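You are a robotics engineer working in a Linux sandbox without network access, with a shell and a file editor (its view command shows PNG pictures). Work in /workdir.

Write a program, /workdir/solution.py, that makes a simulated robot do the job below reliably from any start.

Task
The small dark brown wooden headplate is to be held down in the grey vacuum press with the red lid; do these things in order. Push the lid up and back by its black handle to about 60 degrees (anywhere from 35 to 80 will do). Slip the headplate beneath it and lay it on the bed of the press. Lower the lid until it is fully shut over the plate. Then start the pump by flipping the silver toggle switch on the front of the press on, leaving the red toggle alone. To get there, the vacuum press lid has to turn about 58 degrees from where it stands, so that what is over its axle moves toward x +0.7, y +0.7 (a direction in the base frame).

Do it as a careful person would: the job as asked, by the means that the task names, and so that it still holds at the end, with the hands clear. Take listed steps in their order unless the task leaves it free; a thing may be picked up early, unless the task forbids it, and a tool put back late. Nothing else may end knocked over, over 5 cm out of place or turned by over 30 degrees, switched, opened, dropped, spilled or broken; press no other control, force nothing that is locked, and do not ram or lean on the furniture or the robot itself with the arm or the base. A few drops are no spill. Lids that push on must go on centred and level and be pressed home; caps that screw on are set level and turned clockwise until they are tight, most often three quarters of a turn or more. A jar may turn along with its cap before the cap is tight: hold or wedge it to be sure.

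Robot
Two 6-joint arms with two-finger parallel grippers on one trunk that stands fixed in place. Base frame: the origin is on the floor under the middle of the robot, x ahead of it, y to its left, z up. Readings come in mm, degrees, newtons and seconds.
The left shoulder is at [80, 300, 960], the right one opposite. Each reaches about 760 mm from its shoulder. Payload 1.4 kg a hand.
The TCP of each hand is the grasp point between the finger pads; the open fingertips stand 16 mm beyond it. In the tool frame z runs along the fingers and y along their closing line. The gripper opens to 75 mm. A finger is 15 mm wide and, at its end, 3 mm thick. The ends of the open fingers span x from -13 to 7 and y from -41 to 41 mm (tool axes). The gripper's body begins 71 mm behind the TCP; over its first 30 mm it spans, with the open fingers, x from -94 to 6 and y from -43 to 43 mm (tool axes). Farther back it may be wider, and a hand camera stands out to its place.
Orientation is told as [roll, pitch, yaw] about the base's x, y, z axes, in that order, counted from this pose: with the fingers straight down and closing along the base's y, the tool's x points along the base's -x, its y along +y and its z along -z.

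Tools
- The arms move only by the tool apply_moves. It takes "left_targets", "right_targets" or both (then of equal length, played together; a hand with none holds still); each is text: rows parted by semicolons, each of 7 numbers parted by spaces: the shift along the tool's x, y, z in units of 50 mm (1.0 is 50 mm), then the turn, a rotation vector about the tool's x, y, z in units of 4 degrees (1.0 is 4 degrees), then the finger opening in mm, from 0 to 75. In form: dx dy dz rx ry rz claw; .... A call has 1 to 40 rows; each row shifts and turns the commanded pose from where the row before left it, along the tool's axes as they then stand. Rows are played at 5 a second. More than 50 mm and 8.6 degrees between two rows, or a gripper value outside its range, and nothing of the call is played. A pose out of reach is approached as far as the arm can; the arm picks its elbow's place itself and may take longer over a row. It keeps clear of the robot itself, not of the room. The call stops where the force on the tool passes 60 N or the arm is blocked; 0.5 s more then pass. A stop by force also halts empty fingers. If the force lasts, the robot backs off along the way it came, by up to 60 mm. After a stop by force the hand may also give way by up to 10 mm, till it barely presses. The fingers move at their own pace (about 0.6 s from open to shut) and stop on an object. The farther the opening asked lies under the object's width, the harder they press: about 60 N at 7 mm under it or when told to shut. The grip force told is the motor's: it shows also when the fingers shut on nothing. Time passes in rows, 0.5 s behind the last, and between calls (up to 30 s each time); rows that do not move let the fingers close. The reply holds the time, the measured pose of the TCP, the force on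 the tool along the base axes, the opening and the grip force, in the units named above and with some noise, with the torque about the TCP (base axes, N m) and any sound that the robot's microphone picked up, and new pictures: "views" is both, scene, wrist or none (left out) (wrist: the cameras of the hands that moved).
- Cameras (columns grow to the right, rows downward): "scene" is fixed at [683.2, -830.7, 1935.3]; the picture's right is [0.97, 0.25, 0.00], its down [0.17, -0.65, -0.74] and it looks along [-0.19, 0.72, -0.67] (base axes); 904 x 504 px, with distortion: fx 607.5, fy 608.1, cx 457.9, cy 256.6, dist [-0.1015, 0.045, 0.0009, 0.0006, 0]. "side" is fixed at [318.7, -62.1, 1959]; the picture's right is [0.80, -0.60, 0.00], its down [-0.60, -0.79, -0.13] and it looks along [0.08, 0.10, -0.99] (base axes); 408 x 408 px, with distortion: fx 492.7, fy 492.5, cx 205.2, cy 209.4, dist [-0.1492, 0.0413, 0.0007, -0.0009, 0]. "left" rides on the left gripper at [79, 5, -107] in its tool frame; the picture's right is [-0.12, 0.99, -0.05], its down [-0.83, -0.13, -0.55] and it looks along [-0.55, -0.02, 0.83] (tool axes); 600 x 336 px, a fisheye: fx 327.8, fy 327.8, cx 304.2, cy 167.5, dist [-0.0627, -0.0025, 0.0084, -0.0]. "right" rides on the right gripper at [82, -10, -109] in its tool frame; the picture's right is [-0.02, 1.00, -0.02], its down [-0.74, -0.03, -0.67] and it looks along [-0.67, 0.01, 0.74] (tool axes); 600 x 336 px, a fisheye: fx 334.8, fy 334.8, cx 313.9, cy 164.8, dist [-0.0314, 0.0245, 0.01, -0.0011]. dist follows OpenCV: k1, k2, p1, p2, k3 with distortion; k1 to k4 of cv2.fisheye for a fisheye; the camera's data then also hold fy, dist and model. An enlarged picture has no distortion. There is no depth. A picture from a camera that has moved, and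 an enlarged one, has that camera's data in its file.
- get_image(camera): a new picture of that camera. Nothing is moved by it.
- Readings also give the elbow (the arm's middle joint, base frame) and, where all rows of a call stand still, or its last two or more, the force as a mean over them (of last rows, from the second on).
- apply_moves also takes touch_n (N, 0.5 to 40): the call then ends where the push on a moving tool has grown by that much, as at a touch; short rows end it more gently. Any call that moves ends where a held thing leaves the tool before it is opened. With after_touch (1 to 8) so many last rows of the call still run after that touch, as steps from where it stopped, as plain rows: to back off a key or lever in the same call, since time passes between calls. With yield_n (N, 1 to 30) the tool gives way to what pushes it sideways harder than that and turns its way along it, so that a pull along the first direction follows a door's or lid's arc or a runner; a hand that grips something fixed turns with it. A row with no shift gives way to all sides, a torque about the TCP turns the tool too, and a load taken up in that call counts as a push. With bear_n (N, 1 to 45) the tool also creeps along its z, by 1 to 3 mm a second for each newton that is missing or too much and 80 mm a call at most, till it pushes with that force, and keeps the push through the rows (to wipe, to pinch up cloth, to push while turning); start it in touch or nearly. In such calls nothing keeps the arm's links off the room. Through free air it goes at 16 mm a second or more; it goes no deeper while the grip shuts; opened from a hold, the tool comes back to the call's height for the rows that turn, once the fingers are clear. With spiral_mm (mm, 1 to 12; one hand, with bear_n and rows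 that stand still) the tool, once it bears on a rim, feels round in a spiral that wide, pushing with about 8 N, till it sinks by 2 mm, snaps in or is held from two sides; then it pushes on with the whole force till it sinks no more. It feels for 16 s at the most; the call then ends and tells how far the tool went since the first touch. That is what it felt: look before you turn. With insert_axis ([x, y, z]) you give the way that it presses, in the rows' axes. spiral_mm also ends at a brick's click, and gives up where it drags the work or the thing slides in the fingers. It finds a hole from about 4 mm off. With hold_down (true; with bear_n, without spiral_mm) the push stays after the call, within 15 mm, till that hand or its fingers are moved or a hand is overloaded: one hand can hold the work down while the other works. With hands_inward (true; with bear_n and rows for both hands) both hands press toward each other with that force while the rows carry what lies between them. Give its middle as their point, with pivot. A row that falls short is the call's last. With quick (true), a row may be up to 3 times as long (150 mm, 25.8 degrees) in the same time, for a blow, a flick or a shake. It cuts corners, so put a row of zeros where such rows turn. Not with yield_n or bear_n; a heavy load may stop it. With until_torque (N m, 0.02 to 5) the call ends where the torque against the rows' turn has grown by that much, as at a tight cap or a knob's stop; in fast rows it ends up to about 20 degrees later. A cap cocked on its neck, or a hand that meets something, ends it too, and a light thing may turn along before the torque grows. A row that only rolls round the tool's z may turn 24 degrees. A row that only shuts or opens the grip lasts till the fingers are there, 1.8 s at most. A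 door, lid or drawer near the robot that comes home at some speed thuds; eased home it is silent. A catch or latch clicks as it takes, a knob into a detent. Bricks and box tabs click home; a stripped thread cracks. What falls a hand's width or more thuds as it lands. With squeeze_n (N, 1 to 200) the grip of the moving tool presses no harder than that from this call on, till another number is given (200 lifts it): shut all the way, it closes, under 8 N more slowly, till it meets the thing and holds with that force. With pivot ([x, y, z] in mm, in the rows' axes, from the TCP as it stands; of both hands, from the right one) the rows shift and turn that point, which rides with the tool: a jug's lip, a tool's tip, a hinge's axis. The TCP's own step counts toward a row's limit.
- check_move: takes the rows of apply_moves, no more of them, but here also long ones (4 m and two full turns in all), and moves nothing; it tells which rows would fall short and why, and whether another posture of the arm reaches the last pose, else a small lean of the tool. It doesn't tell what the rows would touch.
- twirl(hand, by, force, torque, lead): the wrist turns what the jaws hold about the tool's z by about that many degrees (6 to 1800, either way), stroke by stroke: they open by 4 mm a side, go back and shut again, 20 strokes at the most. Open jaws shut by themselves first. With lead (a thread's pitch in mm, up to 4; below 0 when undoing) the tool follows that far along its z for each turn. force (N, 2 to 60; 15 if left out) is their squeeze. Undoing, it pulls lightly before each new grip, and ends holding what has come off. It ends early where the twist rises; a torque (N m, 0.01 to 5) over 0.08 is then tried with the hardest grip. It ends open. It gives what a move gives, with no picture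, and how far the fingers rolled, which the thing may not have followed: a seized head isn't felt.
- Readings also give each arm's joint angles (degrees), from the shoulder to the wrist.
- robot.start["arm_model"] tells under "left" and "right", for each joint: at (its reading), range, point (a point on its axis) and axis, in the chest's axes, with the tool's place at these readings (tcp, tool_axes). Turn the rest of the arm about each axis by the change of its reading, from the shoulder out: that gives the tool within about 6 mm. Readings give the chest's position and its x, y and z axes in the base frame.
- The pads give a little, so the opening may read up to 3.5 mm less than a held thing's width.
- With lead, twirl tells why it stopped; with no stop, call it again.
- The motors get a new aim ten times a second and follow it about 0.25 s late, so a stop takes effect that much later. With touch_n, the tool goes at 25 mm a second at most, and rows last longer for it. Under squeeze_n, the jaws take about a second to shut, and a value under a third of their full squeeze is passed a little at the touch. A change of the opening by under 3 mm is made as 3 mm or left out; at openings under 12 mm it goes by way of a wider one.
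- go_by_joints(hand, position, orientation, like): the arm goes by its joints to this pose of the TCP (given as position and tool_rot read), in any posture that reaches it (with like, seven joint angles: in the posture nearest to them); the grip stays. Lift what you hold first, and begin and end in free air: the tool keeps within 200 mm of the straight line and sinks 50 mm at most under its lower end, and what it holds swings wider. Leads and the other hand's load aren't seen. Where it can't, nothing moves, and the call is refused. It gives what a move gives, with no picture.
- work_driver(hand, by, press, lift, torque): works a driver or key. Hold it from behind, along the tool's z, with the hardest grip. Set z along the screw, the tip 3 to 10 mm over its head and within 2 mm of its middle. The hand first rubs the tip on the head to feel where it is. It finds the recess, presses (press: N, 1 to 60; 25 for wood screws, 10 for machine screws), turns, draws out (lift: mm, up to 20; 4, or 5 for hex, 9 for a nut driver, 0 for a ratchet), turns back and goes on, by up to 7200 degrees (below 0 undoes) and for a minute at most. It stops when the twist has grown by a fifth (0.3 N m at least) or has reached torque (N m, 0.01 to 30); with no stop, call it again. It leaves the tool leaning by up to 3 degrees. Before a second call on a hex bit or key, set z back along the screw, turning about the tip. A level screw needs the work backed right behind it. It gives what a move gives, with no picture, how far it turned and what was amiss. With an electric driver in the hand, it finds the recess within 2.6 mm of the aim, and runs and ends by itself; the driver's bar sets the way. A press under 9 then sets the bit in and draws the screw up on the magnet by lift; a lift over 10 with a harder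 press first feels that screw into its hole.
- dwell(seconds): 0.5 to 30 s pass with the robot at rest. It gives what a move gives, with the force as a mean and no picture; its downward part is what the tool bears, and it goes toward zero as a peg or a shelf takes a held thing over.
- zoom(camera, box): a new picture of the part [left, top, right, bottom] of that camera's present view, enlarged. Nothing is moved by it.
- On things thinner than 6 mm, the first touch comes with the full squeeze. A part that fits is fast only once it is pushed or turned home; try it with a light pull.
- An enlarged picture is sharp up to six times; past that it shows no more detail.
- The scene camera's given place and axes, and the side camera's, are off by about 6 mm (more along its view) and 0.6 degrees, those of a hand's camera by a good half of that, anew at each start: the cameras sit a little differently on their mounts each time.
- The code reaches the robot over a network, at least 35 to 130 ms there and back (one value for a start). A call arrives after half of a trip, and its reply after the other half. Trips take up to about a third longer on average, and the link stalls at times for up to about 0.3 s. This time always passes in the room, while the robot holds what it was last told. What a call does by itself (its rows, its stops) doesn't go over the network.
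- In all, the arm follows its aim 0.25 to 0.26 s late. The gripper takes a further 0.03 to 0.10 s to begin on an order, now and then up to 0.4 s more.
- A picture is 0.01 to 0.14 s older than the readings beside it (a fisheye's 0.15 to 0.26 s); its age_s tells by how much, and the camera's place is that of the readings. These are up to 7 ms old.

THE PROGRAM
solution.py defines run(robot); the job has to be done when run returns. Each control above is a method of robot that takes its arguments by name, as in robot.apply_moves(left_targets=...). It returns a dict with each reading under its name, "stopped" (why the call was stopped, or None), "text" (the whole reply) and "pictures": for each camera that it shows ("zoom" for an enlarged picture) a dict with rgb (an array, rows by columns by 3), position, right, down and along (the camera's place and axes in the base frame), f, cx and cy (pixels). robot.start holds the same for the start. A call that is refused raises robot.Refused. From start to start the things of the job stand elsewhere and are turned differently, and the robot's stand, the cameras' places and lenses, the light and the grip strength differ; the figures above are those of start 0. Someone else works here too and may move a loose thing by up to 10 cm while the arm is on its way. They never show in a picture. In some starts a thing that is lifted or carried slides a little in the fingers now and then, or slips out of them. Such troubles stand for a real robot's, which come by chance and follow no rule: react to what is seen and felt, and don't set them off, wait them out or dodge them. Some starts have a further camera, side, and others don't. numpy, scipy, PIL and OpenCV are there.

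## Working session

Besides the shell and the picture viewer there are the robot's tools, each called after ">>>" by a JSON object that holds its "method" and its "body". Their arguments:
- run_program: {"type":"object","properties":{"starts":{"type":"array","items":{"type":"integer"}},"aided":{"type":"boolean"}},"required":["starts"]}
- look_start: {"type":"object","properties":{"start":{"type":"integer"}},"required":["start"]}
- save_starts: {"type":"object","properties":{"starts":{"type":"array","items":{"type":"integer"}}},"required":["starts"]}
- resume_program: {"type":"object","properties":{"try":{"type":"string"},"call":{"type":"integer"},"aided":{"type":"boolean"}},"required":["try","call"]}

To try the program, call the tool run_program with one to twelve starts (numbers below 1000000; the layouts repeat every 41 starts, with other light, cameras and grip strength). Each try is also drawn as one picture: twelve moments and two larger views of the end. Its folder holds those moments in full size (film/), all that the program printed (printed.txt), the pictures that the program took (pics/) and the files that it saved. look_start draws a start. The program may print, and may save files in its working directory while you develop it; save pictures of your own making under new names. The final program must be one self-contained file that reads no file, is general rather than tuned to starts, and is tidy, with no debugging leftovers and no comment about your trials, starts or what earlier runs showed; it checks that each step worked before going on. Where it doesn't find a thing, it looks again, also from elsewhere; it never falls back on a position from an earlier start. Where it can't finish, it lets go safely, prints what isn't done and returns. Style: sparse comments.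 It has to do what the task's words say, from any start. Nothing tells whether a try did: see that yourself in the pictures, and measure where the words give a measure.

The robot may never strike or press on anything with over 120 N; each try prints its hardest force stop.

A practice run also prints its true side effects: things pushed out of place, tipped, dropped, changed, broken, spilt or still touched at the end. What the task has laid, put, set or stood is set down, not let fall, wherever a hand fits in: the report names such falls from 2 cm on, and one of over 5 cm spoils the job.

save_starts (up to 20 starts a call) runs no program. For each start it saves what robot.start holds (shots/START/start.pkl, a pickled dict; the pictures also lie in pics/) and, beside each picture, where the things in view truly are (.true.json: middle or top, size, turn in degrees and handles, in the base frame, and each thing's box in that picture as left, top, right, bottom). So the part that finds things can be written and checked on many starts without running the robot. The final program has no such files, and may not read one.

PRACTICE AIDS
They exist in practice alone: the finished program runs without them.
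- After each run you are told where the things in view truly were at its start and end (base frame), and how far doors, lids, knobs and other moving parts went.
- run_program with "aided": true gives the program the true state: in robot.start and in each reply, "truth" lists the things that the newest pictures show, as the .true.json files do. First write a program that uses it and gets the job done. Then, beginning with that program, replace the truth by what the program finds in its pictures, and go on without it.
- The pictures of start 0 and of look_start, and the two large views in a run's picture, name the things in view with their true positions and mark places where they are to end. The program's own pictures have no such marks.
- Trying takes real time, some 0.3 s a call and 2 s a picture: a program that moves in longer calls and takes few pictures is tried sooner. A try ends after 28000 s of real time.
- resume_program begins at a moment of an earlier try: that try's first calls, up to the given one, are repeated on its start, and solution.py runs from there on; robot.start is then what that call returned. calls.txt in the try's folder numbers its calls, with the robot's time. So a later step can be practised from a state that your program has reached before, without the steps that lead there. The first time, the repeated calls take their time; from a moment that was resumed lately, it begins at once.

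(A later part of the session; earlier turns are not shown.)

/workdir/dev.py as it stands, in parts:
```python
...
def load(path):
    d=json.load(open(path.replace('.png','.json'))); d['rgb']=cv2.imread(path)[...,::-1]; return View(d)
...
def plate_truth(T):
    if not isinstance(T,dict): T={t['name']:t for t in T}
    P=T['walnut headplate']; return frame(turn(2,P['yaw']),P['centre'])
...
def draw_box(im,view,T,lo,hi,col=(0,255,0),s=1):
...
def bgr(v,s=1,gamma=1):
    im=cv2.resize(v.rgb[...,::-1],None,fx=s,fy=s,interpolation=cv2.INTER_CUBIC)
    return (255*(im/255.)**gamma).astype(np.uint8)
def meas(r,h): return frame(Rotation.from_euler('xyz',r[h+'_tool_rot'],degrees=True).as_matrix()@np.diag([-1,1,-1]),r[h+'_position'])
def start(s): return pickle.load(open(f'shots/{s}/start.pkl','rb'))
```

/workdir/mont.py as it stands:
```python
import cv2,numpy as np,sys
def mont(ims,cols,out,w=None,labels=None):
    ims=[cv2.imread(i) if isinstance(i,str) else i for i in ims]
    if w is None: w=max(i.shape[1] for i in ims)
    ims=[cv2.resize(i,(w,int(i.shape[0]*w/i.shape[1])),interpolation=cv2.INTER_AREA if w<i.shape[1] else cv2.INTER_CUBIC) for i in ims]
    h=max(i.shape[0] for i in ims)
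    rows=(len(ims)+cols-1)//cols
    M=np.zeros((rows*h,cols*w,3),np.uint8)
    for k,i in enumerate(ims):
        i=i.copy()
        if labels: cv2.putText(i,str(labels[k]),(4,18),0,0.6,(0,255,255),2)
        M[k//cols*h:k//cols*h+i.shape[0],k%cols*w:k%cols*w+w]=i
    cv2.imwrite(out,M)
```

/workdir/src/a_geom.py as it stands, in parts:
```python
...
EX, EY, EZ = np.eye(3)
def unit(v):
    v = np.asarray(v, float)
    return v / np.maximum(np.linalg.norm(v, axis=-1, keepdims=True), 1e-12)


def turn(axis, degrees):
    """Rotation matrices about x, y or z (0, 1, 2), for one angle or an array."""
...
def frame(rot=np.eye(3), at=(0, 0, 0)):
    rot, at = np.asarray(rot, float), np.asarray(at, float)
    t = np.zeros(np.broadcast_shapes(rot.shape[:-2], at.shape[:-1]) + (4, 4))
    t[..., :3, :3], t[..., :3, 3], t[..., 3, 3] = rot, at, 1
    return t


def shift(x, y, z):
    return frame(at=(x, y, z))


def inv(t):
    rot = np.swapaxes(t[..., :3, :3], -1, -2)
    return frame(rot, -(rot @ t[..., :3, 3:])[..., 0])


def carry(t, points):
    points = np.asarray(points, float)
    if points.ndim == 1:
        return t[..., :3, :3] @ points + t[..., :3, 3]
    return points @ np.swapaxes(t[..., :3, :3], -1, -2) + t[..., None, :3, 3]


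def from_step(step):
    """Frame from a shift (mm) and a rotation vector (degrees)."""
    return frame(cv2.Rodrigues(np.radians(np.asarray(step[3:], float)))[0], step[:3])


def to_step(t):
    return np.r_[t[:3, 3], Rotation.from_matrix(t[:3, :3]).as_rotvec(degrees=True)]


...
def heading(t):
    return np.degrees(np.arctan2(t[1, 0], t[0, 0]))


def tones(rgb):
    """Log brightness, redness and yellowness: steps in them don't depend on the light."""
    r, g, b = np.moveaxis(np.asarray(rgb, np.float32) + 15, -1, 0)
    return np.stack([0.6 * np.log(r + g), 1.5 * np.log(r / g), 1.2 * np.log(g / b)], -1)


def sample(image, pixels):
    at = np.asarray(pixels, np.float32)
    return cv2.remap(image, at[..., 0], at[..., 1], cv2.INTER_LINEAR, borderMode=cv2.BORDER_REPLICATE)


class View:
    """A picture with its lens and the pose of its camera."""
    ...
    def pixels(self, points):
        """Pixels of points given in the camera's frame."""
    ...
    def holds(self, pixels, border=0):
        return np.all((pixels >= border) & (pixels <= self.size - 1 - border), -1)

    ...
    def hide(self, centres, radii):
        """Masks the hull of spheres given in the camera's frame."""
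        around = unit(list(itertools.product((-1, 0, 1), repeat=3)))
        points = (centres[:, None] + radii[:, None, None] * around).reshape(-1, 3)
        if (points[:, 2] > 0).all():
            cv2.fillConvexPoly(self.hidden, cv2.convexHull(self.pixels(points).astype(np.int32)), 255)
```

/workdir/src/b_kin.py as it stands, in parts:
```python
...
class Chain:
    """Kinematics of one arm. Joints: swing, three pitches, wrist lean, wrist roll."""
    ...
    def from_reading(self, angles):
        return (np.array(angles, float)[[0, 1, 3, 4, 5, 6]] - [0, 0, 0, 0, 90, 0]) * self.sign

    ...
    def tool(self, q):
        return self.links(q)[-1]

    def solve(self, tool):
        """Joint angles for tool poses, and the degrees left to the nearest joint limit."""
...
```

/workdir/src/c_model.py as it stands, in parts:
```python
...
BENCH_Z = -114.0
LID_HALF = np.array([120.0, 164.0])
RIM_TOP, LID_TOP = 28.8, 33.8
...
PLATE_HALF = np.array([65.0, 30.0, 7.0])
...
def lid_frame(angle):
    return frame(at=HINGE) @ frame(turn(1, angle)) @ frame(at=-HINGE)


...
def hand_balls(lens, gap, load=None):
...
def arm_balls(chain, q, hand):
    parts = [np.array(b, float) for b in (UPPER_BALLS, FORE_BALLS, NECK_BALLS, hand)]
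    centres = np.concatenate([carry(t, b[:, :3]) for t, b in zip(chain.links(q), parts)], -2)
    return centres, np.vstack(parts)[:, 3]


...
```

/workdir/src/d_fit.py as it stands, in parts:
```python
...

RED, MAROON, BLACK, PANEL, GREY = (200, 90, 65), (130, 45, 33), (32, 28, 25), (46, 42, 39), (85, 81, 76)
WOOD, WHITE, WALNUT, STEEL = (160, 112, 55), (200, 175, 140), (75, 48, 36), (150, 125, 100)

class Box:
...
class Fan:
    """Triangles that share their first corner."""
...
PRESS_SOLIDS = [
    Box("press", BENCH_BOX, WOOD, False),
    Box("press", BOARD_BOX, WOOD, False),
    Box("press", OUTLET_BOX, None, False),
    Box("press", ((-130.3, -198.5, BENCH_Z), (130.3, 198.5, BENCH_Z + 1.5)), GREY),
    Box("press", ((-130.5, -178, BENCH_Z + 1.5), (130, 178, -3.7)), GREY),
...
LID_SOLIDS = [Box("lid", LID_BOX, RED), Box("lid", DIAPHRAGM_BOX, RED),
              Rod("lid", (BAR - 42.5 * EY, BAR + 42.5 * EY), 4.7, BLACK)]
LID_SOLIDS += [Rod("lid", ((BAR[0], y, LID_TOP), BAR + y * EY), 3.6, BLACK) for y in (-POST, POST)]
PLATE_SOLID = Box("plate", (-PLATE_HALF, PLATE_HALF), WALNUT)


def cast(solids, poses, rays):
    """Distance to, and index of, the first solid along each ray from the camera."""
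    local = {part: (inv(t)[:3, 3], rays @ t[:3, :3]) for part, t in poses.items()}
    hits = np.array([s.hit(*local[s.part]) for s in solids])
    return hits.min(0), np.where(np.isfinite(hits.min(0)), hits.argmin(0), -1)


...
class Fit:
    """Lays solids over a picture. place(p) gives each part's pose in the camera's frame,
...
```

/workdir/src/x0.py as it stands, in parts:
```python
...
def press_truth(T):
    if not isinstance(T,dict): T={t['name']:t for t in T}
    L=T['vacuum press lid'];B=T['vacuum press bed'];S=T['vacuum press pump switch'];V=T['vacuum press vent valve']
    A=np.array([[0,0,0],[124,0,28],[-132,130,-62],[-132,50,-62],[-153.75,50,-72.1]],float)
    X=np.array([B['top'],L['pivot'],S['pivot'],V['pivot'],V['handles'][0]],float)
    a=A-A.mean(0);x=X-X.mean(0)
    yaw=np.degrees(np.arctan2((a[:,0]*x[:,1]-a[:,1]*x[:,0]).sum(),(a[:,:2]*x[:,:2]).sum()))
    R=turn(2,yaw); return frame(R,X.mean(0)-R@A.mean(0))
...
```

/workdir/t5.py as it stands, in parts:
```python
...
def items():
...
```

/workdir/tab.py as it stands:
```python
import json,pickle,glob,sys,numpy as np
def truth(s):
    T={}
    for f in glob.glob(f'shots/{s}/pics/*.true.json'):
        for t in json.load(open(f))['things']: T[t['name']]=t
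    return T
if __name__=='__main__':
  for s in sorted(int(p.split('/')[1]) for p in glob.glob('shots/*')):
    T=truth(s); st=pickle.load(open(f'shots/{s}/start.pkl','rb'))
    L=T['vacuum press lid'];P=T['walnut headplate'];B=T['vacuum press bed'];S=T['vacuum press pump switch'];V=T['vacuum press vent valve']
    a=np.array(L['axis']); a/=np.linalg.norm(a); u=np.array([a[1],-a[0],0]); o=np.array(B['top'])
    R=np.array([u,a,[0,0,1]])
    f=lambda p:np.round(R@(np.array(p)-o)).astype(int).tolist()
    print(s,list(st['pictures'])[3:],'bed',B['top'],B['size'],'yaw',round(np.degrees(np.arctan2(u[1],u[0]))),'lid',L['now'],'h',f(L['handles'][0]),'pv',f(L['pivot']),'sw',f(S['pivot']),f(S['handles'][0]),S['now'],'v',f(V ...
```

```bash
cd /workdir && cat > t13.py <<'E'
from dev import *
from d_fit import *
np.set_printoptions(precision=2,suppress=True,linewidth=190)
for s,h in((25,'left'),(5,'right')):
    L=pickle.load(open(glob.glob(f'runs/008_start{s}/log.pkl')[0],'rb'));st=start(s);c=Chain(st['arm_model'][h],np.array(st['chest position']))
    Q=np.array([l[1] for l in L]);M=np.array([c.solve(meas(l[2],h))[0] for l in L]);R=np.array([c.from_reading(l[2][h+'_joint angles']) for l in L])
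    print('solve-read',(M-R).mean(0),(M-R).std(0))
    E=Q-R;d=np.diff(R,axis=0,prepend=R[:1])
    if s==25:
      for l,e,dd,q in list(zip(L,E,d,Q))[2:28]+list(zip(L,E,d,Q))[-7:]: print(l[0],q.round(0),'d',dd.round(1),'e',e.round(1),'x',(meas(l[2],h)[:3,3]-c.tool(q)[:3,3]).round(1),l[2][h+'_ft_force'])
    p2,p3=np.radians(Q[:,1]),np.radians(Q[:,1]+Q[:,2]-13.8);p4=np.radians(Q[:,1:4].sum(1))
    for j in range(6):
        k=abs(d[:,j])>.5
        A=np.c_[np.sign(d[:,j]),np.sin(p2),np.sin(p3),np.sin(p4),np.ones(len(Q))][k];w=np.linalg.lstsq(A,E[k,j],rcond=None)[0];print(j,w,(E[k,j]-A@w).std().round(2))
E
python t13.py
```

```text
solve-read [-0.02 -0.02  0.04 -0.02 -0.03 -0.01] [0.04 0.06 0.1  0.08 0.06 0.04]
15 [62.  8. 80. 32. -8.  5.] d [ 1.7 -2.2  9.6  0.6 -7.7  4.9] e [ 0.3 -0.3 -0.4  0.5 -0.2  0.3] x [ 3.7  0.2 -4.1] [3.9, 5.1, 5.5]
dwell [62.  8. 80. 32. -8.  5.] d [0.  0.1 0.  0.  0.  0. ] e [ 0.3 -0.4 -0.4  0.5 -0.2  0.3] x [ 3.7  0.2 -4.5] [2.4, 3.3, 2.9]
3 [ 66.  11.  77.  28. -10.   6.] d [ 3.9  2.  -1.8 -3.4 -1.9  0.5] e [ 0.3  0.5 -0.7  0.1 -0.2 -0.1] x [ 2.1 -3.2 -1.3] [-1.9, -6.1, -3.7]
1 [ 63.  11.  76.  27. -10.   5.] d [-2.   0.1 -1.1 -0.4 -0.9 -0.2] e [-0.   0.1 -0.9 -0.3  0.2 -0.2] x [-1.5 -1.7 -5.9] [-1.4, -0.8, -1.8]
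1 [ 64.  12.  76.  28. -11.   6.] d [ 0.3  0.6 -0.3  0.6 -0.3  0. ] e [ 0.1  0.6 -0.7  0.5 -0.2  0.2] x [ 0.8 -1.8  1.9] [-3.4, -6.2, -5.9]
0.4 [ 64.  12.  76.  28. -11.   6.] d [ 0.4  0.2 -0.5  0.   0.1  0.2] e [ 0.   0.4 -0.5  0.1 -0.5  0.1] x [ 1.4 -2.2  0.6] [-0.8, -3.8, -3.2]
0.4 [ 64.  12.  76.  28. -11.   6.] d [-0.3  0.  -0.4  0.3 -0.1  0. ] e [-0.1  0.3 -0.1  0.1 -0.3  0.2] x [-0.1 -1.3  1.5] [-1.4, -3.3, -3.8]
15 [ 50.   8.  82.  52. -19.  23.] d [-13.6  -2.8   5.6  24.   -7.6  16.7] e [-0.1 -0.4  0.3  0.2 -0.4  0.4] x [ 2.2  1.2 -2.2] [1.5, 1.0, -0.7]
3 [ 54.  10.  83.  51. -15.  29.] d [ 3.5  1.4  0.5 -0.3  3.4  5.7] e [ 0.4  0.5  0.6 -0.4  0.6  0.6] x [ 1.2 -2.   6.3] [0.4, -0.6, 0.8]
1 [ 56.  12.  83.  50. -15.  29.] d [ 1.9  1.5  0.6 -1.2  0.4  1.1] e [ 0.3  0.3  0.3 -0.4  0.2  0.1] x [ 1.2 -2.   3.8] [-3.4, -4.8, -3.1]
1 [ 55.  12.  83.  51. -16.  29.] d [-0.5  0.4  0.4  0.3 -0.3 -0.1] e [-0.5  0.3  0.3 -0.1 -0.7 -0.4] x [-1.   1.3  3.9] [-1.9, -0.4, 1.3]
0.4 [ 55.  12.  84.  51. -16.  28.] d [-0.4  0.   0.4  0.  -0.2 -0.2] e [-0.2 -0.2  0.6 -0.3 -0.4 -0.3] x [-0.2  1.4  1.9] [1.1, 2.6, 2.4]
0.4 [ 55.  12.  84.  50. -16.  29.] d [ 0.3  0.2  0.2 -0.4  0.   0. ] e [ 0.1  0.2  0.7 -0.7 -0.3 -0. ] x [ 1.1 -1.1  4. ] [0.3, -1.1, 1.3]
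15 [ 75.   1.  97.  10. -10.  14.] d [ 19.7 -10.8  13.8 -40.4   5.2 -14.3] e [ 0.3 -0.5 -0.1 -0.   0.1 -0.5] x [ 2.   0.7 -4.7] [2.6, 3.3, 2.3]
dwell [ 75.   1.  97.  10. -10.  14.] d [0. 0. 0. 0. 0. 0.] e [ 0.3 -0.5 -0.1 -0.   0.1 -0.5] x [ 1.6  0.8 -4.8] [1.5, 2.6, 0.7]
3 [ 75.   7.  98.   8. -11.  11.] d [ 0.2  5.   0.3 -1.6 -0.8 -3.5] e [ 0.2  0.5  0.2 -0.3 -0.3 -0.2] x [ 2.  -1.6  4.4] [-0.5, -4.8, -1.6]
1 [ 74.   7.  98.  10. -12.  12.] d [-1.2  0.6  0.7  0.3 -1.2  1.2] e [0.1 0.6 0.1 0.7 0.2 0.2] x [0.7 0.2 8. ] [-0.3, -0.3, 1.4]
1 [ 74.   9.  98.   9. -12.  13.] d [-0.1  1.8 -0.2  0.2  0.2  0.9] e [-0.1  0.3 -0.2 -0.2  0.2  0.4] x [-1.6 -1.6  1.1] [-0.4, -1.7, -0.3]
0.4 [ 74.   9.  98.   8. -11.  14.] d [ 0.   0.1 -0.7 -0.6  0.   0.4] e [ 0.   0.   0.  -0.2  0.4  0.4] x [-1. -1. -1.] [0.4, 2.0, 1.9]
0.4 [ 74.   8.  98.   8. -12.  14.] d [0.1 0.  0.  0.1 0.  0.2] e [-0.2 -0.4  0.4 -0.8  0.2  0.4] x [-1.  -0.2 -3.6] [-0.4, -2.3, -1.3]
15 [26. 16. 61. 32. -1.  3.] d [-47.4   7.  -36.1  22.4  10.5 -10.5] e [-0.2  0.1 -0.1  0.6  0.2 -0.2] x [-0.2  2.2  2.2] [0.0, 1.1, 0.8]
3 [28. 14. 66. 34.  1.  7.] d [ 1.6 -1.4  3.6  2.4  2.2  2.9] e [ 0.3 -0.8  0.5  0.4  0.5  0.4] x [ 4.5  0.3 -1.7] [5.5, 2.3, 4.4]
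1 [29. 14. 66. 32.  1.  6.] d [ 0.7  0.   0.2 -0.7  0.3 -0.2] e [ 0.4  0.1  0.4 -0.3  0.1 -0.1] x [ 1.4 -3.6  2.3] [5.4, 0.8, 5.3]
1 [28. 15. 65. 31.  0.  6.] d [-0.9  0.1 -0.3 -0.4 -0.8  0. ] e [-0.1  0.2  0.1 -0.9 -0.2  0.1] x [-2.8 -1.  -0.7] [-3.6, -1.8, -3.8]
0.4 [28. 15. 65. 32.  1.  6.] d [ 0.2  0.1  0.4 -0.8  0.3  0.3] e [-0.2  0.7 -0.3  0.3  0.1  0.3] x [-2.2  0.2  4.6] [-4.1, -4.0, -3.5]
0.4 [27. 16. 65. 32.  1.  7.] d [-0.9  0.9 -0.3  0.5  0.   0. ] e [-0.2  0.2  0.2 -0.1  0.2  0.4] x [-1.7  1.3  3.4] [-4.4, -1.8, -3.6]
ext [ 60.  45.  54. -14.   0.  90.] d [-18.9  27.7 -12.9 -48.8 -16.1 103.6] e [-0.1  1.2 -1.4 -0.4 -0.1  0.3] x [-2.7 -2.7  0.5] [-6.8, -12.4, -4.3]
ext [ 60.  50.  44. -14.   0.  90.] d [-0.1  4.6 -9.4 -0.4  0.1  0.2] e [ 0.   1.6 -2.   0.  -0.2  0.1] x [-2.  -3.5  1.5] [-1.9, -1.2, -1.0]
ext [ 60.  54.  36. -14.   0.  90.] d [ 0.   4.  -7.8 -0.7 -0.4  0.1] e [ 0.   1.6 -2.2  0.7  0.2  0. ] x [-2.  -3.4  3.8] [-1.5, -1.3, -0.8]
ext [ 60.  57.  30. -14.   0.  90.] d [ 0.   2.7 -5.9 -0.2  0.1  0. ] e [ 0.   1.9 -2.3  0.9  0.1  0. ] x [-2.3 -4.1  6.7] [-0.2, -0.7, 1.4]
ext [ 60.  59.  26. -14.   0.  90.] d [-0.1  2.7 -5.   0.4  0.   0. ] e [ 0.1  1.2 -1.3  0.5  0.1  0. ] x [-1.3 -3.2  5.8] [-6.9, -11.4, -3.8]
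ext [ 60.  61.  22. -14.   0.  90.] d [ 0.   1.1 -2.3 -0.4  0.1  0. ] e [ 0.1  2.1 -3.   0.9  0.   0. ] x [-1.3 -3.5  5. ] [-1.7, -2.2, 1.1]
ext [ 60.  62.  19. -14.   0.  90.] d [ 0.   0.8 -1.7 -0.7 -0.1  0. ] e [ 0.1  2.8 -4.3  1.6  0.1  0. ] x [-1.2 -3.8  5.5] [0.7, 0.8, 1.1]
0 [ 0.21  0.4  -0.27  0.16  0.08] 0.18
1 [ 0.43  1.69 -0.11  0.24 -0.3 ] 0.35
2 [ 0.11 -2.57  0.46 -0.78  0.42] 0.68
3 [ 0.32  1.01  0.13  0.54 -0.7 ] 0.42
4 [ 0.31  0.64 -0.43  0.29  0.05] 0.22
5 [ 0.22  0.17  0.19 -0.13 -0.12] 0.17
solve-read [ 0.01  0.02 -0.03  0.01  0.    0.  ] [0.04 0.06 0.11 0.08 0.06 0.04]
0 [ 0.16  0.22 -0.33 -0.08  0.35] 0.12
1 [ 0.42  1.5   0.03  0.04 -0.08] 0.36
2 [ 0.17 -2.59 -0.32 -0.53  0.86] 0.72
3 [ 0.31  0.07 -0.15 -1.12  1.11] 0.35
4 [ 0.31  0.54 -0.47  0.15  0.22] 0.2
5 [ 0.25  0.16  0.15  0.3  -0.43] 0.15
```

```bash
cd /workdir && cat > t14.py <<'E'
from t5 import *
import collections
log=pickle.load(open('runs/006_start25/log.pkl','rb'));print({k:v for k,v in log[0][2].items() if k!='rgb'});print({k:v for k,v in start(25)['pictures']['scene'].items() if k!='rgb'})
print(collections.Counter(tuple(truth(s)['walnut headplate']['size']) for s in range(30)))
for cam in('scene','side'):
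  rows=[]
  for s in range(30):
    st=start(s);T=truth(s);P=press_truth(T);L=plate_truth(T);v=View(st['pictures'][cam])
    def col(F,pts): return np.median(sample(v.smooth,v.pixels(carry(inv(v.pose)@F,pts))[None])[0],0)
    def vis(F,pts,S):
        X=carry(inv(v.pose)@F,pts);t=inv(v.pose)@P
        return (v.holds(v.pixels(X))&(cast(S,{'press':t,'lid':t},unit(X))[0]>np.linalg.norm(X,axis=1)-3)).mean()
    g=np.array(list(itertools.product(np.linspace(-.8,.8,7),repeat=2)))
    pl=np.c_[g*[65,30],np.full(len(g),7)];ld=np.c_[g*[120,164],np.full(len(g),34)];be=np.c_[g*[170,70]+[0,275],np.full(len(g),-114)]
    rows.append(np.r_[s,100*vis(L,pl,PRESS_SOLIDS+LID_SOLIDS),100*vis(P,ld,PRESS_SOLIDS+LID_SOLIDS),col(L,pl),col(P,be),col(P,ld)])
  R=np.array(rows).round().astype(int)
  print(cam,'plate vis',R[:,1],'lid vis',R[:,2])
  k=R[:,1]>70;np.set_printoptions(precision=2)
  for n,a in(('plate',R[k,3:6]),('bench',R[k,6:9]),('lid',R[:,9:12])): print(n,np.median(a,0),np.percentile(tones(a),[0,10,50,90,100],axis=0).T)
  print('plate-bench',np.percentile(tones(R[k,3:6])-tones(R[k,6:9]),[0,10,50,90,100],axis=0).T)
E
python t14.py
```

```text
{'position': array([  66.,  535., 1752.]), 'right': array([-0.9, -0.4,  0. ]), 'down': array([-0.2,  0.7, -0.7]), 'along': array([ 0.2, -0.7, -0.7]), 'f': 1129.4, 'cx': 622.4, 'cy': 326.2, 'age_s': 0.085}
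{'position': array([  66.,  535., 1752.]), 'right': array([-0.9, -0.4,  0. ]), 'down': array([-0.2,  0.7, -0.7]), 'along': array([ 0.2, -0.7, -0.7]), 'f': 443.8, 'cx': 448.0, 'cy': 236.9, 'fy': 443.2, 'dist': array([-0.2,  0.1,  0. ,  0. ,  0. ]), 'model': 'radial', 'age_s': 0.052}
Counter({(130.0, 60.0, 14.0): 30})
scene plate vis [ 51 100  94  33 100 100 100 100  53 100 100 100 100 100 100 100 100 100 100 100 100 100 100 100  69 100 100 100 100 100] lid vis [ 98  96  98  98  96  98  96 100  98  98  98  94  98  98 100  94  96  98 100 100 100  94  94 100  96  98  94 100  96  96]
plate [82.5 56.5 37.5] [[2.88 2.96 3.07 3.17 3.2 ]
 [0.31 0.36 0.44 0.52 0.6 ]
 [0.18 0.2  0.34 0.41 0.5 ]]
bench [144.   99.5  56. ] [[3.06 3.19 3.36 3.49 3.54]
 [0.29 0.35 0.44 0.54 0.8 ]
 [0.3  0.39 0.54 0.71 0.86]]
lid [188.   98.   79.5] [[3.29 3.39 3.45 3.53 3.6 ]
 [0.7  0.78 0.9  1.   1.06]
 [0.04 0.14 0.24 0.39 0.46]]
plate-bench [[-0.55 -0.38 -0.26 -0.18 -0.05]
 [-0.31 -0.11 -0.02  0.07  0.14]
 [-0.48 -0.38 -0.27 -0.02  0.04]]
side plate vis [100 100 100 100 100 100 100 100 100 100 100 100 100 100 100 100 100 100 100 100 100 100 100 100 100 100 100 100 100 100] lid vis [ 96  96  96 100  98  96 100 100 100  92  96 100  94  96 100  98  98  96  96 100  96 100 100 100  96 100 100  96  96  96]
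plate [74.5 51.5 37. ] [[2.81 2.9  3.02 3.11 3.2 ]
 [0.23 0.34 0.46 0.53 0.57]
 [0.04 0.2  0.3  0.38 0.46]]
bench [133.5  89.   49. ] [[3.01 3.09 3.32 3.41 3.5 ]
 [0.26 0.38 0.51 0.57 0.61]
 [0.13 0.4  0.56 0.7  0.91]]
lid [171.5  89.5  67. ] [[3.29 3.34 3.41 3.48 3.54]
 [0.72 0.81 0.96 1.05 1.09]
 [0.05 0.13 0.23 0.4  0.53]]
plate-bench [[-0.5  -0.47 -0.26 -0.16 -0.08]
 [-0.14 -0.11 -0.04  0.    0.15]
 [-0.48 -0.37 -0.28 -0.1   0.07]]
```

```bash
cd /workdir && python - <<'E'
t=open('src/d_fit.py').read()
t=t.replace('''RED, MAROON, BLACK, PANEL, GREY = (200, 90, 65), (130, 45, 33), (32, 28, 25), (46, 42, 39), (85, 81, 76)
WOOD, WHITE, WALNUT, STEEL = (160, 112, 55), (200, 175, 140), (75, 48, 36), (150, 125, 100)''','''RED, MAROON, BLACK, PANEL, GREY = (180, 90, 68), (130, 45, 33), (32, 28, 25), (46, 42, 39), (85, 81, 76)
WOOD, WHITE, WALNUT, STEEL = (145, 100, 53), (200, 175, 140), (76, 51, 37), (130, 112, 92)''')
t=t.replace('''PLATE_SOLID = Box("plate", (-PLATE_HALF, PLATE_HALF), WALNUT)
''','''PLATE_SOLID = Box("plate", (-PLATE_HALF, PLATE_HALF), WALNUT)
FINGER_OUTLINE = np.array([(7, 0, -63), (7, 23.2, -63), (7, 23.1, -50.3), (7, 7.3, -12), (7, 2.7, 14.2),
                           (7, 0.4, 16), (-5.5, 0, 16), (-42, 2.5, -19), (-75, 4.8, -50)])


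def finger_solids(gap):
    return [Fan("hand", (FINGER_OUTLINE + gap / 2 * EY) * [1, side, 1], PANEL) for side in (1, -1)]
''')
open('src/d_fit.py','w').write(t)
E
cat > src/e_see.py <<'E'
from d_fit import *  # build

HANDS = ("left", "right")
CAMERA_DOUBT = (7, 7, 14, 0.6, 0.6, 0.6)
PRESS_DOUBT = (20, 20, 20, 0.01, 0.01, 4)
ARM_DOUBTS = {"joints": (0.5, 0.5, 0.5, 3.5, 2.5, 3), "stand": (3, 3, 3, 0.5, 0.8, 0.1),
              "lens": (2.5, 2.5, 4.5, 0.3, 0.3, 0.3)}
ARM_DRIFTS = {"joints": (0.12, 0.12, 0.12, 0.3, 0.3, 0.3), "stand": (0.8, 0.8, 0.8, 0, 0, 0)}


class Survey:
    """Kalman estimate of how far the press, the cameras and the joints are from where they are read."""

    def __init__(self):
        doubts = {"press": PRESS_DOUBT, "scene": CAMERA_DOUBT, "side": CAMERA_DOUBT}
        doubts.update({(hand, kind): d for hand in HANDS for kind, d in ARM_DOUBTS.items()})
        self.slot = {name: slice(6 * n, 6 * n + 6) for n, name in enumerate(doubts)}
        self.cov = np.diag(np.concatenate(list(doubts.values()))**2)
        self.state = np.zeros(len(self.cov))
        self.guess = np.eye(4)

    def error(self, name, state=None):
        return (self.state if state is None else state)[self.slot[name]]

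    def press(self, state=None):
        return self.guess @ from_step(self.error("press", state))

    def loosen(self, hand, amount):
        for kind, drift in ARM_DRIFTS.items():
            slot = self.slot[hand, kind]
            self.cov[slot, slot] += amount * np.diag(np.square(drift))

    def modes(self, pose):
        """The six changes of state, one deviation each, that move pose(state)."""
        back = inv(pose(self.state))
        slope = np.array([to_step(pose(self.state + 0.01 * e) @ back) for e in np.eye(len(self.state))]).T / 0.01
        return self.cov @ slope.T @ np.linalg.inv(np.linalg.cholesky(slope @ self.cov @ slope.T)).T

    def learn(self, modes, fit):
        self.state = self.state + modes @ fit.p[:6]
        self.cov = self.cov - modes @ (np.eye(6) - fit.spread[:6, :6]) @ modes.T


def flatten(view, plane, low, high, cell):
    """The picture seen square-on over part of a plane: tones, their camera points and which are in view."""
    x, y = np.meshgrid(np.arange(low[0], high[0], cell), np.arange(low[1], high[1], cell))
    points = carry(plane, np.stack([x, y, 0 * x], -1))
    pixels = view.pixels(points)
    shown = view.holds(pixels) & (sample(view.hidden, pixels) == 0)
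    shown &= unit(points)[..., 2] > (0.2 if view.fisheye else 0.55)
    return tones(sample(view.smooth, pixels)), points, shown


def rectangles(value, shown, half, low, cell, count):
    """Poses and strengths of the rectangles in which value stands out most from all around them."""
    border = 3.5 * cell
    reach = int((np.hypot(*half) + 1.5 * border) / cell)
    grid = np.stack(np.meshgrid(*[np.arange(-reach, reach + 1) * cell] * 2), -1)
    layers = (np.stack([np.ones_like(value), value, value**2], -1) * shown[..., None]).astype(np.float32)

    def patch(mask):
        sums = cv2.filter2D(layers, -1, (mask / mask.sum()).astype(np.float32), borderType=cv2.BORDER_CONSTANT)
        share = np.maximum(sums[..., 0], 1e-3)
        return share, sums[..., 1] / share, sums[..., 2] / share

    yaws, scores = np.arange(0, 180, 7.5), []
    for yaw in yaws:
        local = grid @ turn(2, yaw)[:2, :2]
        out = np.abs(local) - half
        share, mean, square = patch(out.max(-1) < -cell / 2)
        level = np.sqrt(np.maximum(square - mean**2, 0)) + 0.04
        score = 0
        for k, sign in itertools.product((0, 1), (-1, 1)):
            strip = (out[..., k] > cell / 2) & (out[..., k] < border) & (out[..., 1 - k] < 0)
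            seen, around, _ = patch(strip & (sign * local[..., k] > 0))
            score = score + np.sqrt(seen) * np.arcsinh((mean - around) / level) / 4
        scores.append(np.where(share > 0.3, score * np.sqrt(share), 0))
    best, turned, found = np.max(scores, 0), np.argmax(scores, 0), []
    for _ in range(count):
        row, column = np.unravel_index(best.argmax(), best.shape)
        at = (low[0] + column * cell, low[1] + row * cell, 0)
        if best[row, column] > 0.35:
            found.append(frame(turn(2, yaws[turned[row, column]]), at))
        cv2.circle(best, (int(column), int(row)), int(min(half) / cell), 0, -1)
    return found


def search_press(view, height):
    """Pose of the press, from a red rectangle of the lid's size near the given height, and its score."""
    plane, low, cell = shift(0, 0, height + LID_TOP), (-500, -1400), 10.0
    tone, _, shown = flatten(view, inv(view.pose) @ plane, low, (1200, 1400), cell)
    best = (0.0, None)
    for spot in rectangles(tone @ [0, 1, -0.6], shown, LID_HALF, low, cell, 3):
        for yaw in (0, 180):
            guess = shift(0, 0, height) @ spot @ frame(turn(2, yaw))
            if inv(guess)[0, 3] > 0:
                continue

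            def place(p, seen=inv(view.pose) @ guess):
                pose = seen @ from_step(p[:6] * [14, 14, 18, 0.6, 0.6, 4])
                return {"press": pose, "lid": pose @ lid_frame(2 * p[6])}

            fit = Fit(view, PRESS_SOLIDS + LID_SOLIDS, place, 7)
            if fit.share > 0.5 and fit.score > best[0]:
                pose = view.pose @ place(fit.p)["press"]
                best = (fit.score, frame(turn(2, heading(pose)), pose[:3, 3]))
    return best


def plate_spots(view, poses, inside):
    """Likely poses of the plate, in the press frame, on the bench or (inside) on the bed."""
    floor, low, high = (0, (-104, -149), (104, 149)) if inside else (BENCH_Z, (-188, -380), (198, 348))
    plane, cell = shift(0, 0, floor + 2 * PLATE_HALF[2]), 4.0
    tone, points, shown = flatten(view, poses["press"] @ plane, low, high, cell)
    points = points.reshape(-1, 3)
    depth = cast(PRESS_SOLIDS + LID_SOLIDS, poses, unit(points))[0]
    shown &= (depth > np.linalg.norm(points, axis=1)).reshape(shown.shape)
    contrast = unit(tones(WALNUT) - tones(PANEL if inside else WOOD))
    spots = rectangles(tone @ contrast, shown, PLATE_HALF[:2], low, cell, 2)
    return [shift(0, 0, floor + PLATE_HALF[2]) @ spot for spot in spots]
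E
cat > t15.py <<'E'
from t4 import *
from e_see import *
def hide_arms(v,st):
    for h in HANDS:
        c=Chain(st['arm_model'][h],np.array(st['chest position']));M=meas(st,h);lens=inv(M)@View(st['pictures'][h]).pose
        C,R=arm_balls(c,c.solve(M)[0],hand_balls(lens,75));C=carry(inv(v.pose),C)
        for i in range(len(R)): v.hide(C[i:i+1],R[i:i+1]+10)
if __name__=='__main__':
  ims=[]
  for s in range(30):
    st=start(s);T=truth(s);P=press_truth(T);L=inv(P)@plate_truth(T);o=[s]
    for cam in('scene','side'):
        v=View(st['pictures'][cam]);hide_arms(v,st);t=time.time();sc,G=search_press(v,960)
        if G is None: o+=['NONE'];ims.append(bgr(v));continue
        e=to_step(inv(P)@G);o+=[cam,round(sc),e[[0,1,2,5]].round(0),round(time.time()-t,1)]
        place=lambda p:{k:inv(v.pose@from_step(p*CAMERA_DOUBT))@G for k in('press','lid')}
        f=Fit(v,PRESS_SOLIDS+LID_SOLIDS,place,6);o+=[round(f.share,2)]
        for S in plate_spots(v,place(f.p),False):
            d=inv(L)@S;o+=[(round(np.linalg.norm(d[:3,3])),round((heading(d)+90)%180-90))]
    print(*o)
  if ims: mont(ims,2,'v/a.png')
E
python t15.py
```

```text
0 scene 178 [ 6.  7. -6. -0.] 1.4 0.94 (448, 55) (10, -5) side 148 [ 5.  3. -4.  0.] 1.5 0.93 (2, 2) (56, -80)
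1 scene 134 [ 5.  1. -3.  0.] 1.7 0.95 (3, 2) (28, -13) side 120 [ 2. -3. -9. -1.] 1.5 0.94 (1, 2) (27, -13)
2 scene 235 [-13.  19.  -7.   1.] 1.7 0.96 (5, 7) (27, 7) side 71 [-1. 10. -5.  0.] 1.3 0.92 (1, 0) (29, 7)
3 scene 205 [ 5. -1. -9.  0.] 1.6 0.93 (461, 40) (445, 40) side 113 [  6. -10.  -7.   0.] 1.3 0.97 (1, 3) (28, 40)
4 scene 88 [  1. -13.  -6.  -0.] 1.4 0.97 (17, 11) (49, 11) side 145 [-2. -1. -9. -0.] 1.5 0.95 (4, -4) (191, -79)
5 scene 125 [ 12. -11.  -8.   1.] 1.3 0.96 (4, -2) (159, -39) side 68 [ 7.  2. -4. -0.] 1.2 0.96 (1, -2) (28, -39)
6 scene 125 [15.  6. -4. -0.] 1.3 0.93 (5, -9) (33, -32) side 58 [ -4.  -5. -12.  -0.] 1.2 0.77 (4, -2) (27, 21)
7 scene 181 [ 3.  1. -4.  0.] 1.7 0.97 (7, -1) (35, -31) side 111 [12. -4. -4.  0.] 1.4 0.94 (5, -1) (33, -16)
8 scene 209 [-9.  7.  5.  1.] 1.6 0.95 (484, -69) (3, -1) side 58 [-8. -2. -6. -0.] 1.3 0.81 (1, -1) (29, 21)
9 scene 84 [ -5. -19.  -6.  -0.] 1.3 0.97 (6, 0) (103, 22) side 70 [ 2.  4. -6. -0.] 1.3 0.91 (3, 0) (28, 22)
10 scene 96 [11. -7. -6.  0.] 1.2 0.95 (6, -6) (113, -6) side 72 [ -3. -13.  -5.   0.] 1.3 0.97 (2, 2) (27, -6)
11 scene 98 [ -5. -13.  -5.  -0.] 1.4 0.94 (95, 82) (10, 7) side 102 [ -3.   0. -13.   0.] 1.3 0.91 (2, -1) (26, -1)
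12 scene 102 [21. -0. -9.  1.] 1.3 0.95 (6, 0) (26, -7) side 64 [-1. -1. -3.  0.] 1.3 0.78 (4, 0) (28, -7)
13 scene 124 [13. -8. -8.  0.] 1.3 0.96 (9, -2) (90, 5) side 86 [ 0.  2. -8. -0.] 1.4 0.93 (2, 5) (26, 5)
14 scene 86 [ 5. -9.  2. -0.] 1.4 0.85 (7, 0) (110, -8) side 112 [ 3.  4. -9. -0.] 1.3 0.95 (4, 0) (32, -8)
15 scene 140 [-8. 12. -9.  0.] 1.3 0.96 (420, -5) (18, 40) side 131 [ -8. -10.  -3.  -0.] 1.4 0.97 (122, 85) (109, 85)
16 scene 89 [  1. -10.   3.   0.] 1.5 0.83 (3, 0) (29, -23) side 67 [ 4. -7.  3.  0.] 1.3 0.98 (9, -8) (154, -23)
17 scene 115 [  7. -15.  -3.   1.] 1.3 0.97 (10, -1) (116, -69) side 108 [ 9.  3. -1.  0.] 1.3 0.91 (1, -1) (123, -69)
18 scene 93 [ 3. -9. -9. -0.] 1.3 0.94 (9, 5) (124, -85) side 83 [ 6. -3. -8. -0.] 1.2 0.9 (2, 5) (27, 5)
19 scene 53 [-10. -20.  -9.  -0.] 1.3 0.77 (95, -37) (58, -82) side 71 [ 1. -5. -2.  0.] 1.3 0.9 (612, -37) (108, -37)
20 scene 106 [-3. -3. -7.  0.] 1.3 0.97 (2, -1) (115, -8) side 117 [11. -0.  4.  0.] 1.4 0.98 (2, -1) (28, -8)
21 scene 112 [ -4.  -2. -10.  -0.] 1.5 0.91 (9, 4) (92, 27) side 98 [ 1. -0. -7.  0.] 1.3 0.93 (4, -3) (33, 12)
22 scene 116 [10. -6.  1. -0.] 1.4 0.91 (134, -82) (97, -82) side 60 [  9.   1. -12.  -0.] 1.2 0.74 (3, 1) (39, -82)
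23 scene 112 [14.  2. -2. -0.] 1.2 0.97 (4, 0) (155, -8) side 127 [10.  5. -9.  0.] 1.3 0.93 (4, 0) (166, -8)
24 scene 160 [13. 10. -7.  0.] 1.5 0.94 (1, 2) (28, 17) side 117 [  8.   1. -12.  -0.] 1.4 0.95 (4, 2) (31, -28)
25 scene 134 [11. -3.  1.  0.] 1.3 0.97 (4, 2) (107, 47) side 133 [-5.  5. -5.  0.] 1.4 0.96 (3, 2) (30, 47)
26 scene 98 [ 15. -16.   7.   0.] 1.5 0.9 (9, -3) (88, 42) side 105 [ -3.  -8. -14.   0.] 1.4 0.93 (4, -3) (53, -78)
27 scene 151 [ -7.  -8. -21.  -1.] 1.6 0.94 (7, -1) (34, 37) side 128 [ 4.  1. -7. -0.] 1.4 0.95 (2, -1) (201, 37)
28 scene 131 [18. -8. -1.  0.] 1.4 0.93 (5, -5) (192, -57) side 89 [-5. -8. -2. -0.] 1.2 0.96 (5, 3) (33, -35)
29 scene 158 [ 7. -1.  3. -0.] 1.2 0.95 (6, -3) (23, -3) side 112 [  2.  -3. -10.  -0.] 1.2 0.97 (2, -3) (28, -10)
```

```bash
cd /workdir && cat > t16.py <<'E'
from t15 import *
ims=[]
for s,cam in((15,'scene'),(15,'side'),(19,'scene'),(19,'side'),(22,'scene'),(11,'scene'),(4,'scene'),(16,'side')):
    st=start(s);T=truth(s);P=press_truth(T);L=plate_truth(T);v=View(st['pictures'][cam]);hide_arms(v,st)
    im=bgr(v,2);cv2.drawContours(im,[c*2 for c in cv2.findContours(v.hidden,cv2.RETR_LIST,cv2.CHAIN_APPROX_SIMPLE)[0]],-1,(255,0,0));draw_box(im,v,L,-PLATE_HALF,PLATE_HALF,s=2)
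    p=v.pixels(carry(inv(v.pose),L[:3,3]))*2
    ims.append(cv2.getRectSubPix(im,(320,280),tuple(map(float,p))))
mont(ims,4,'v/a.png')
E
python t16.py
```

```text
(no output)
```

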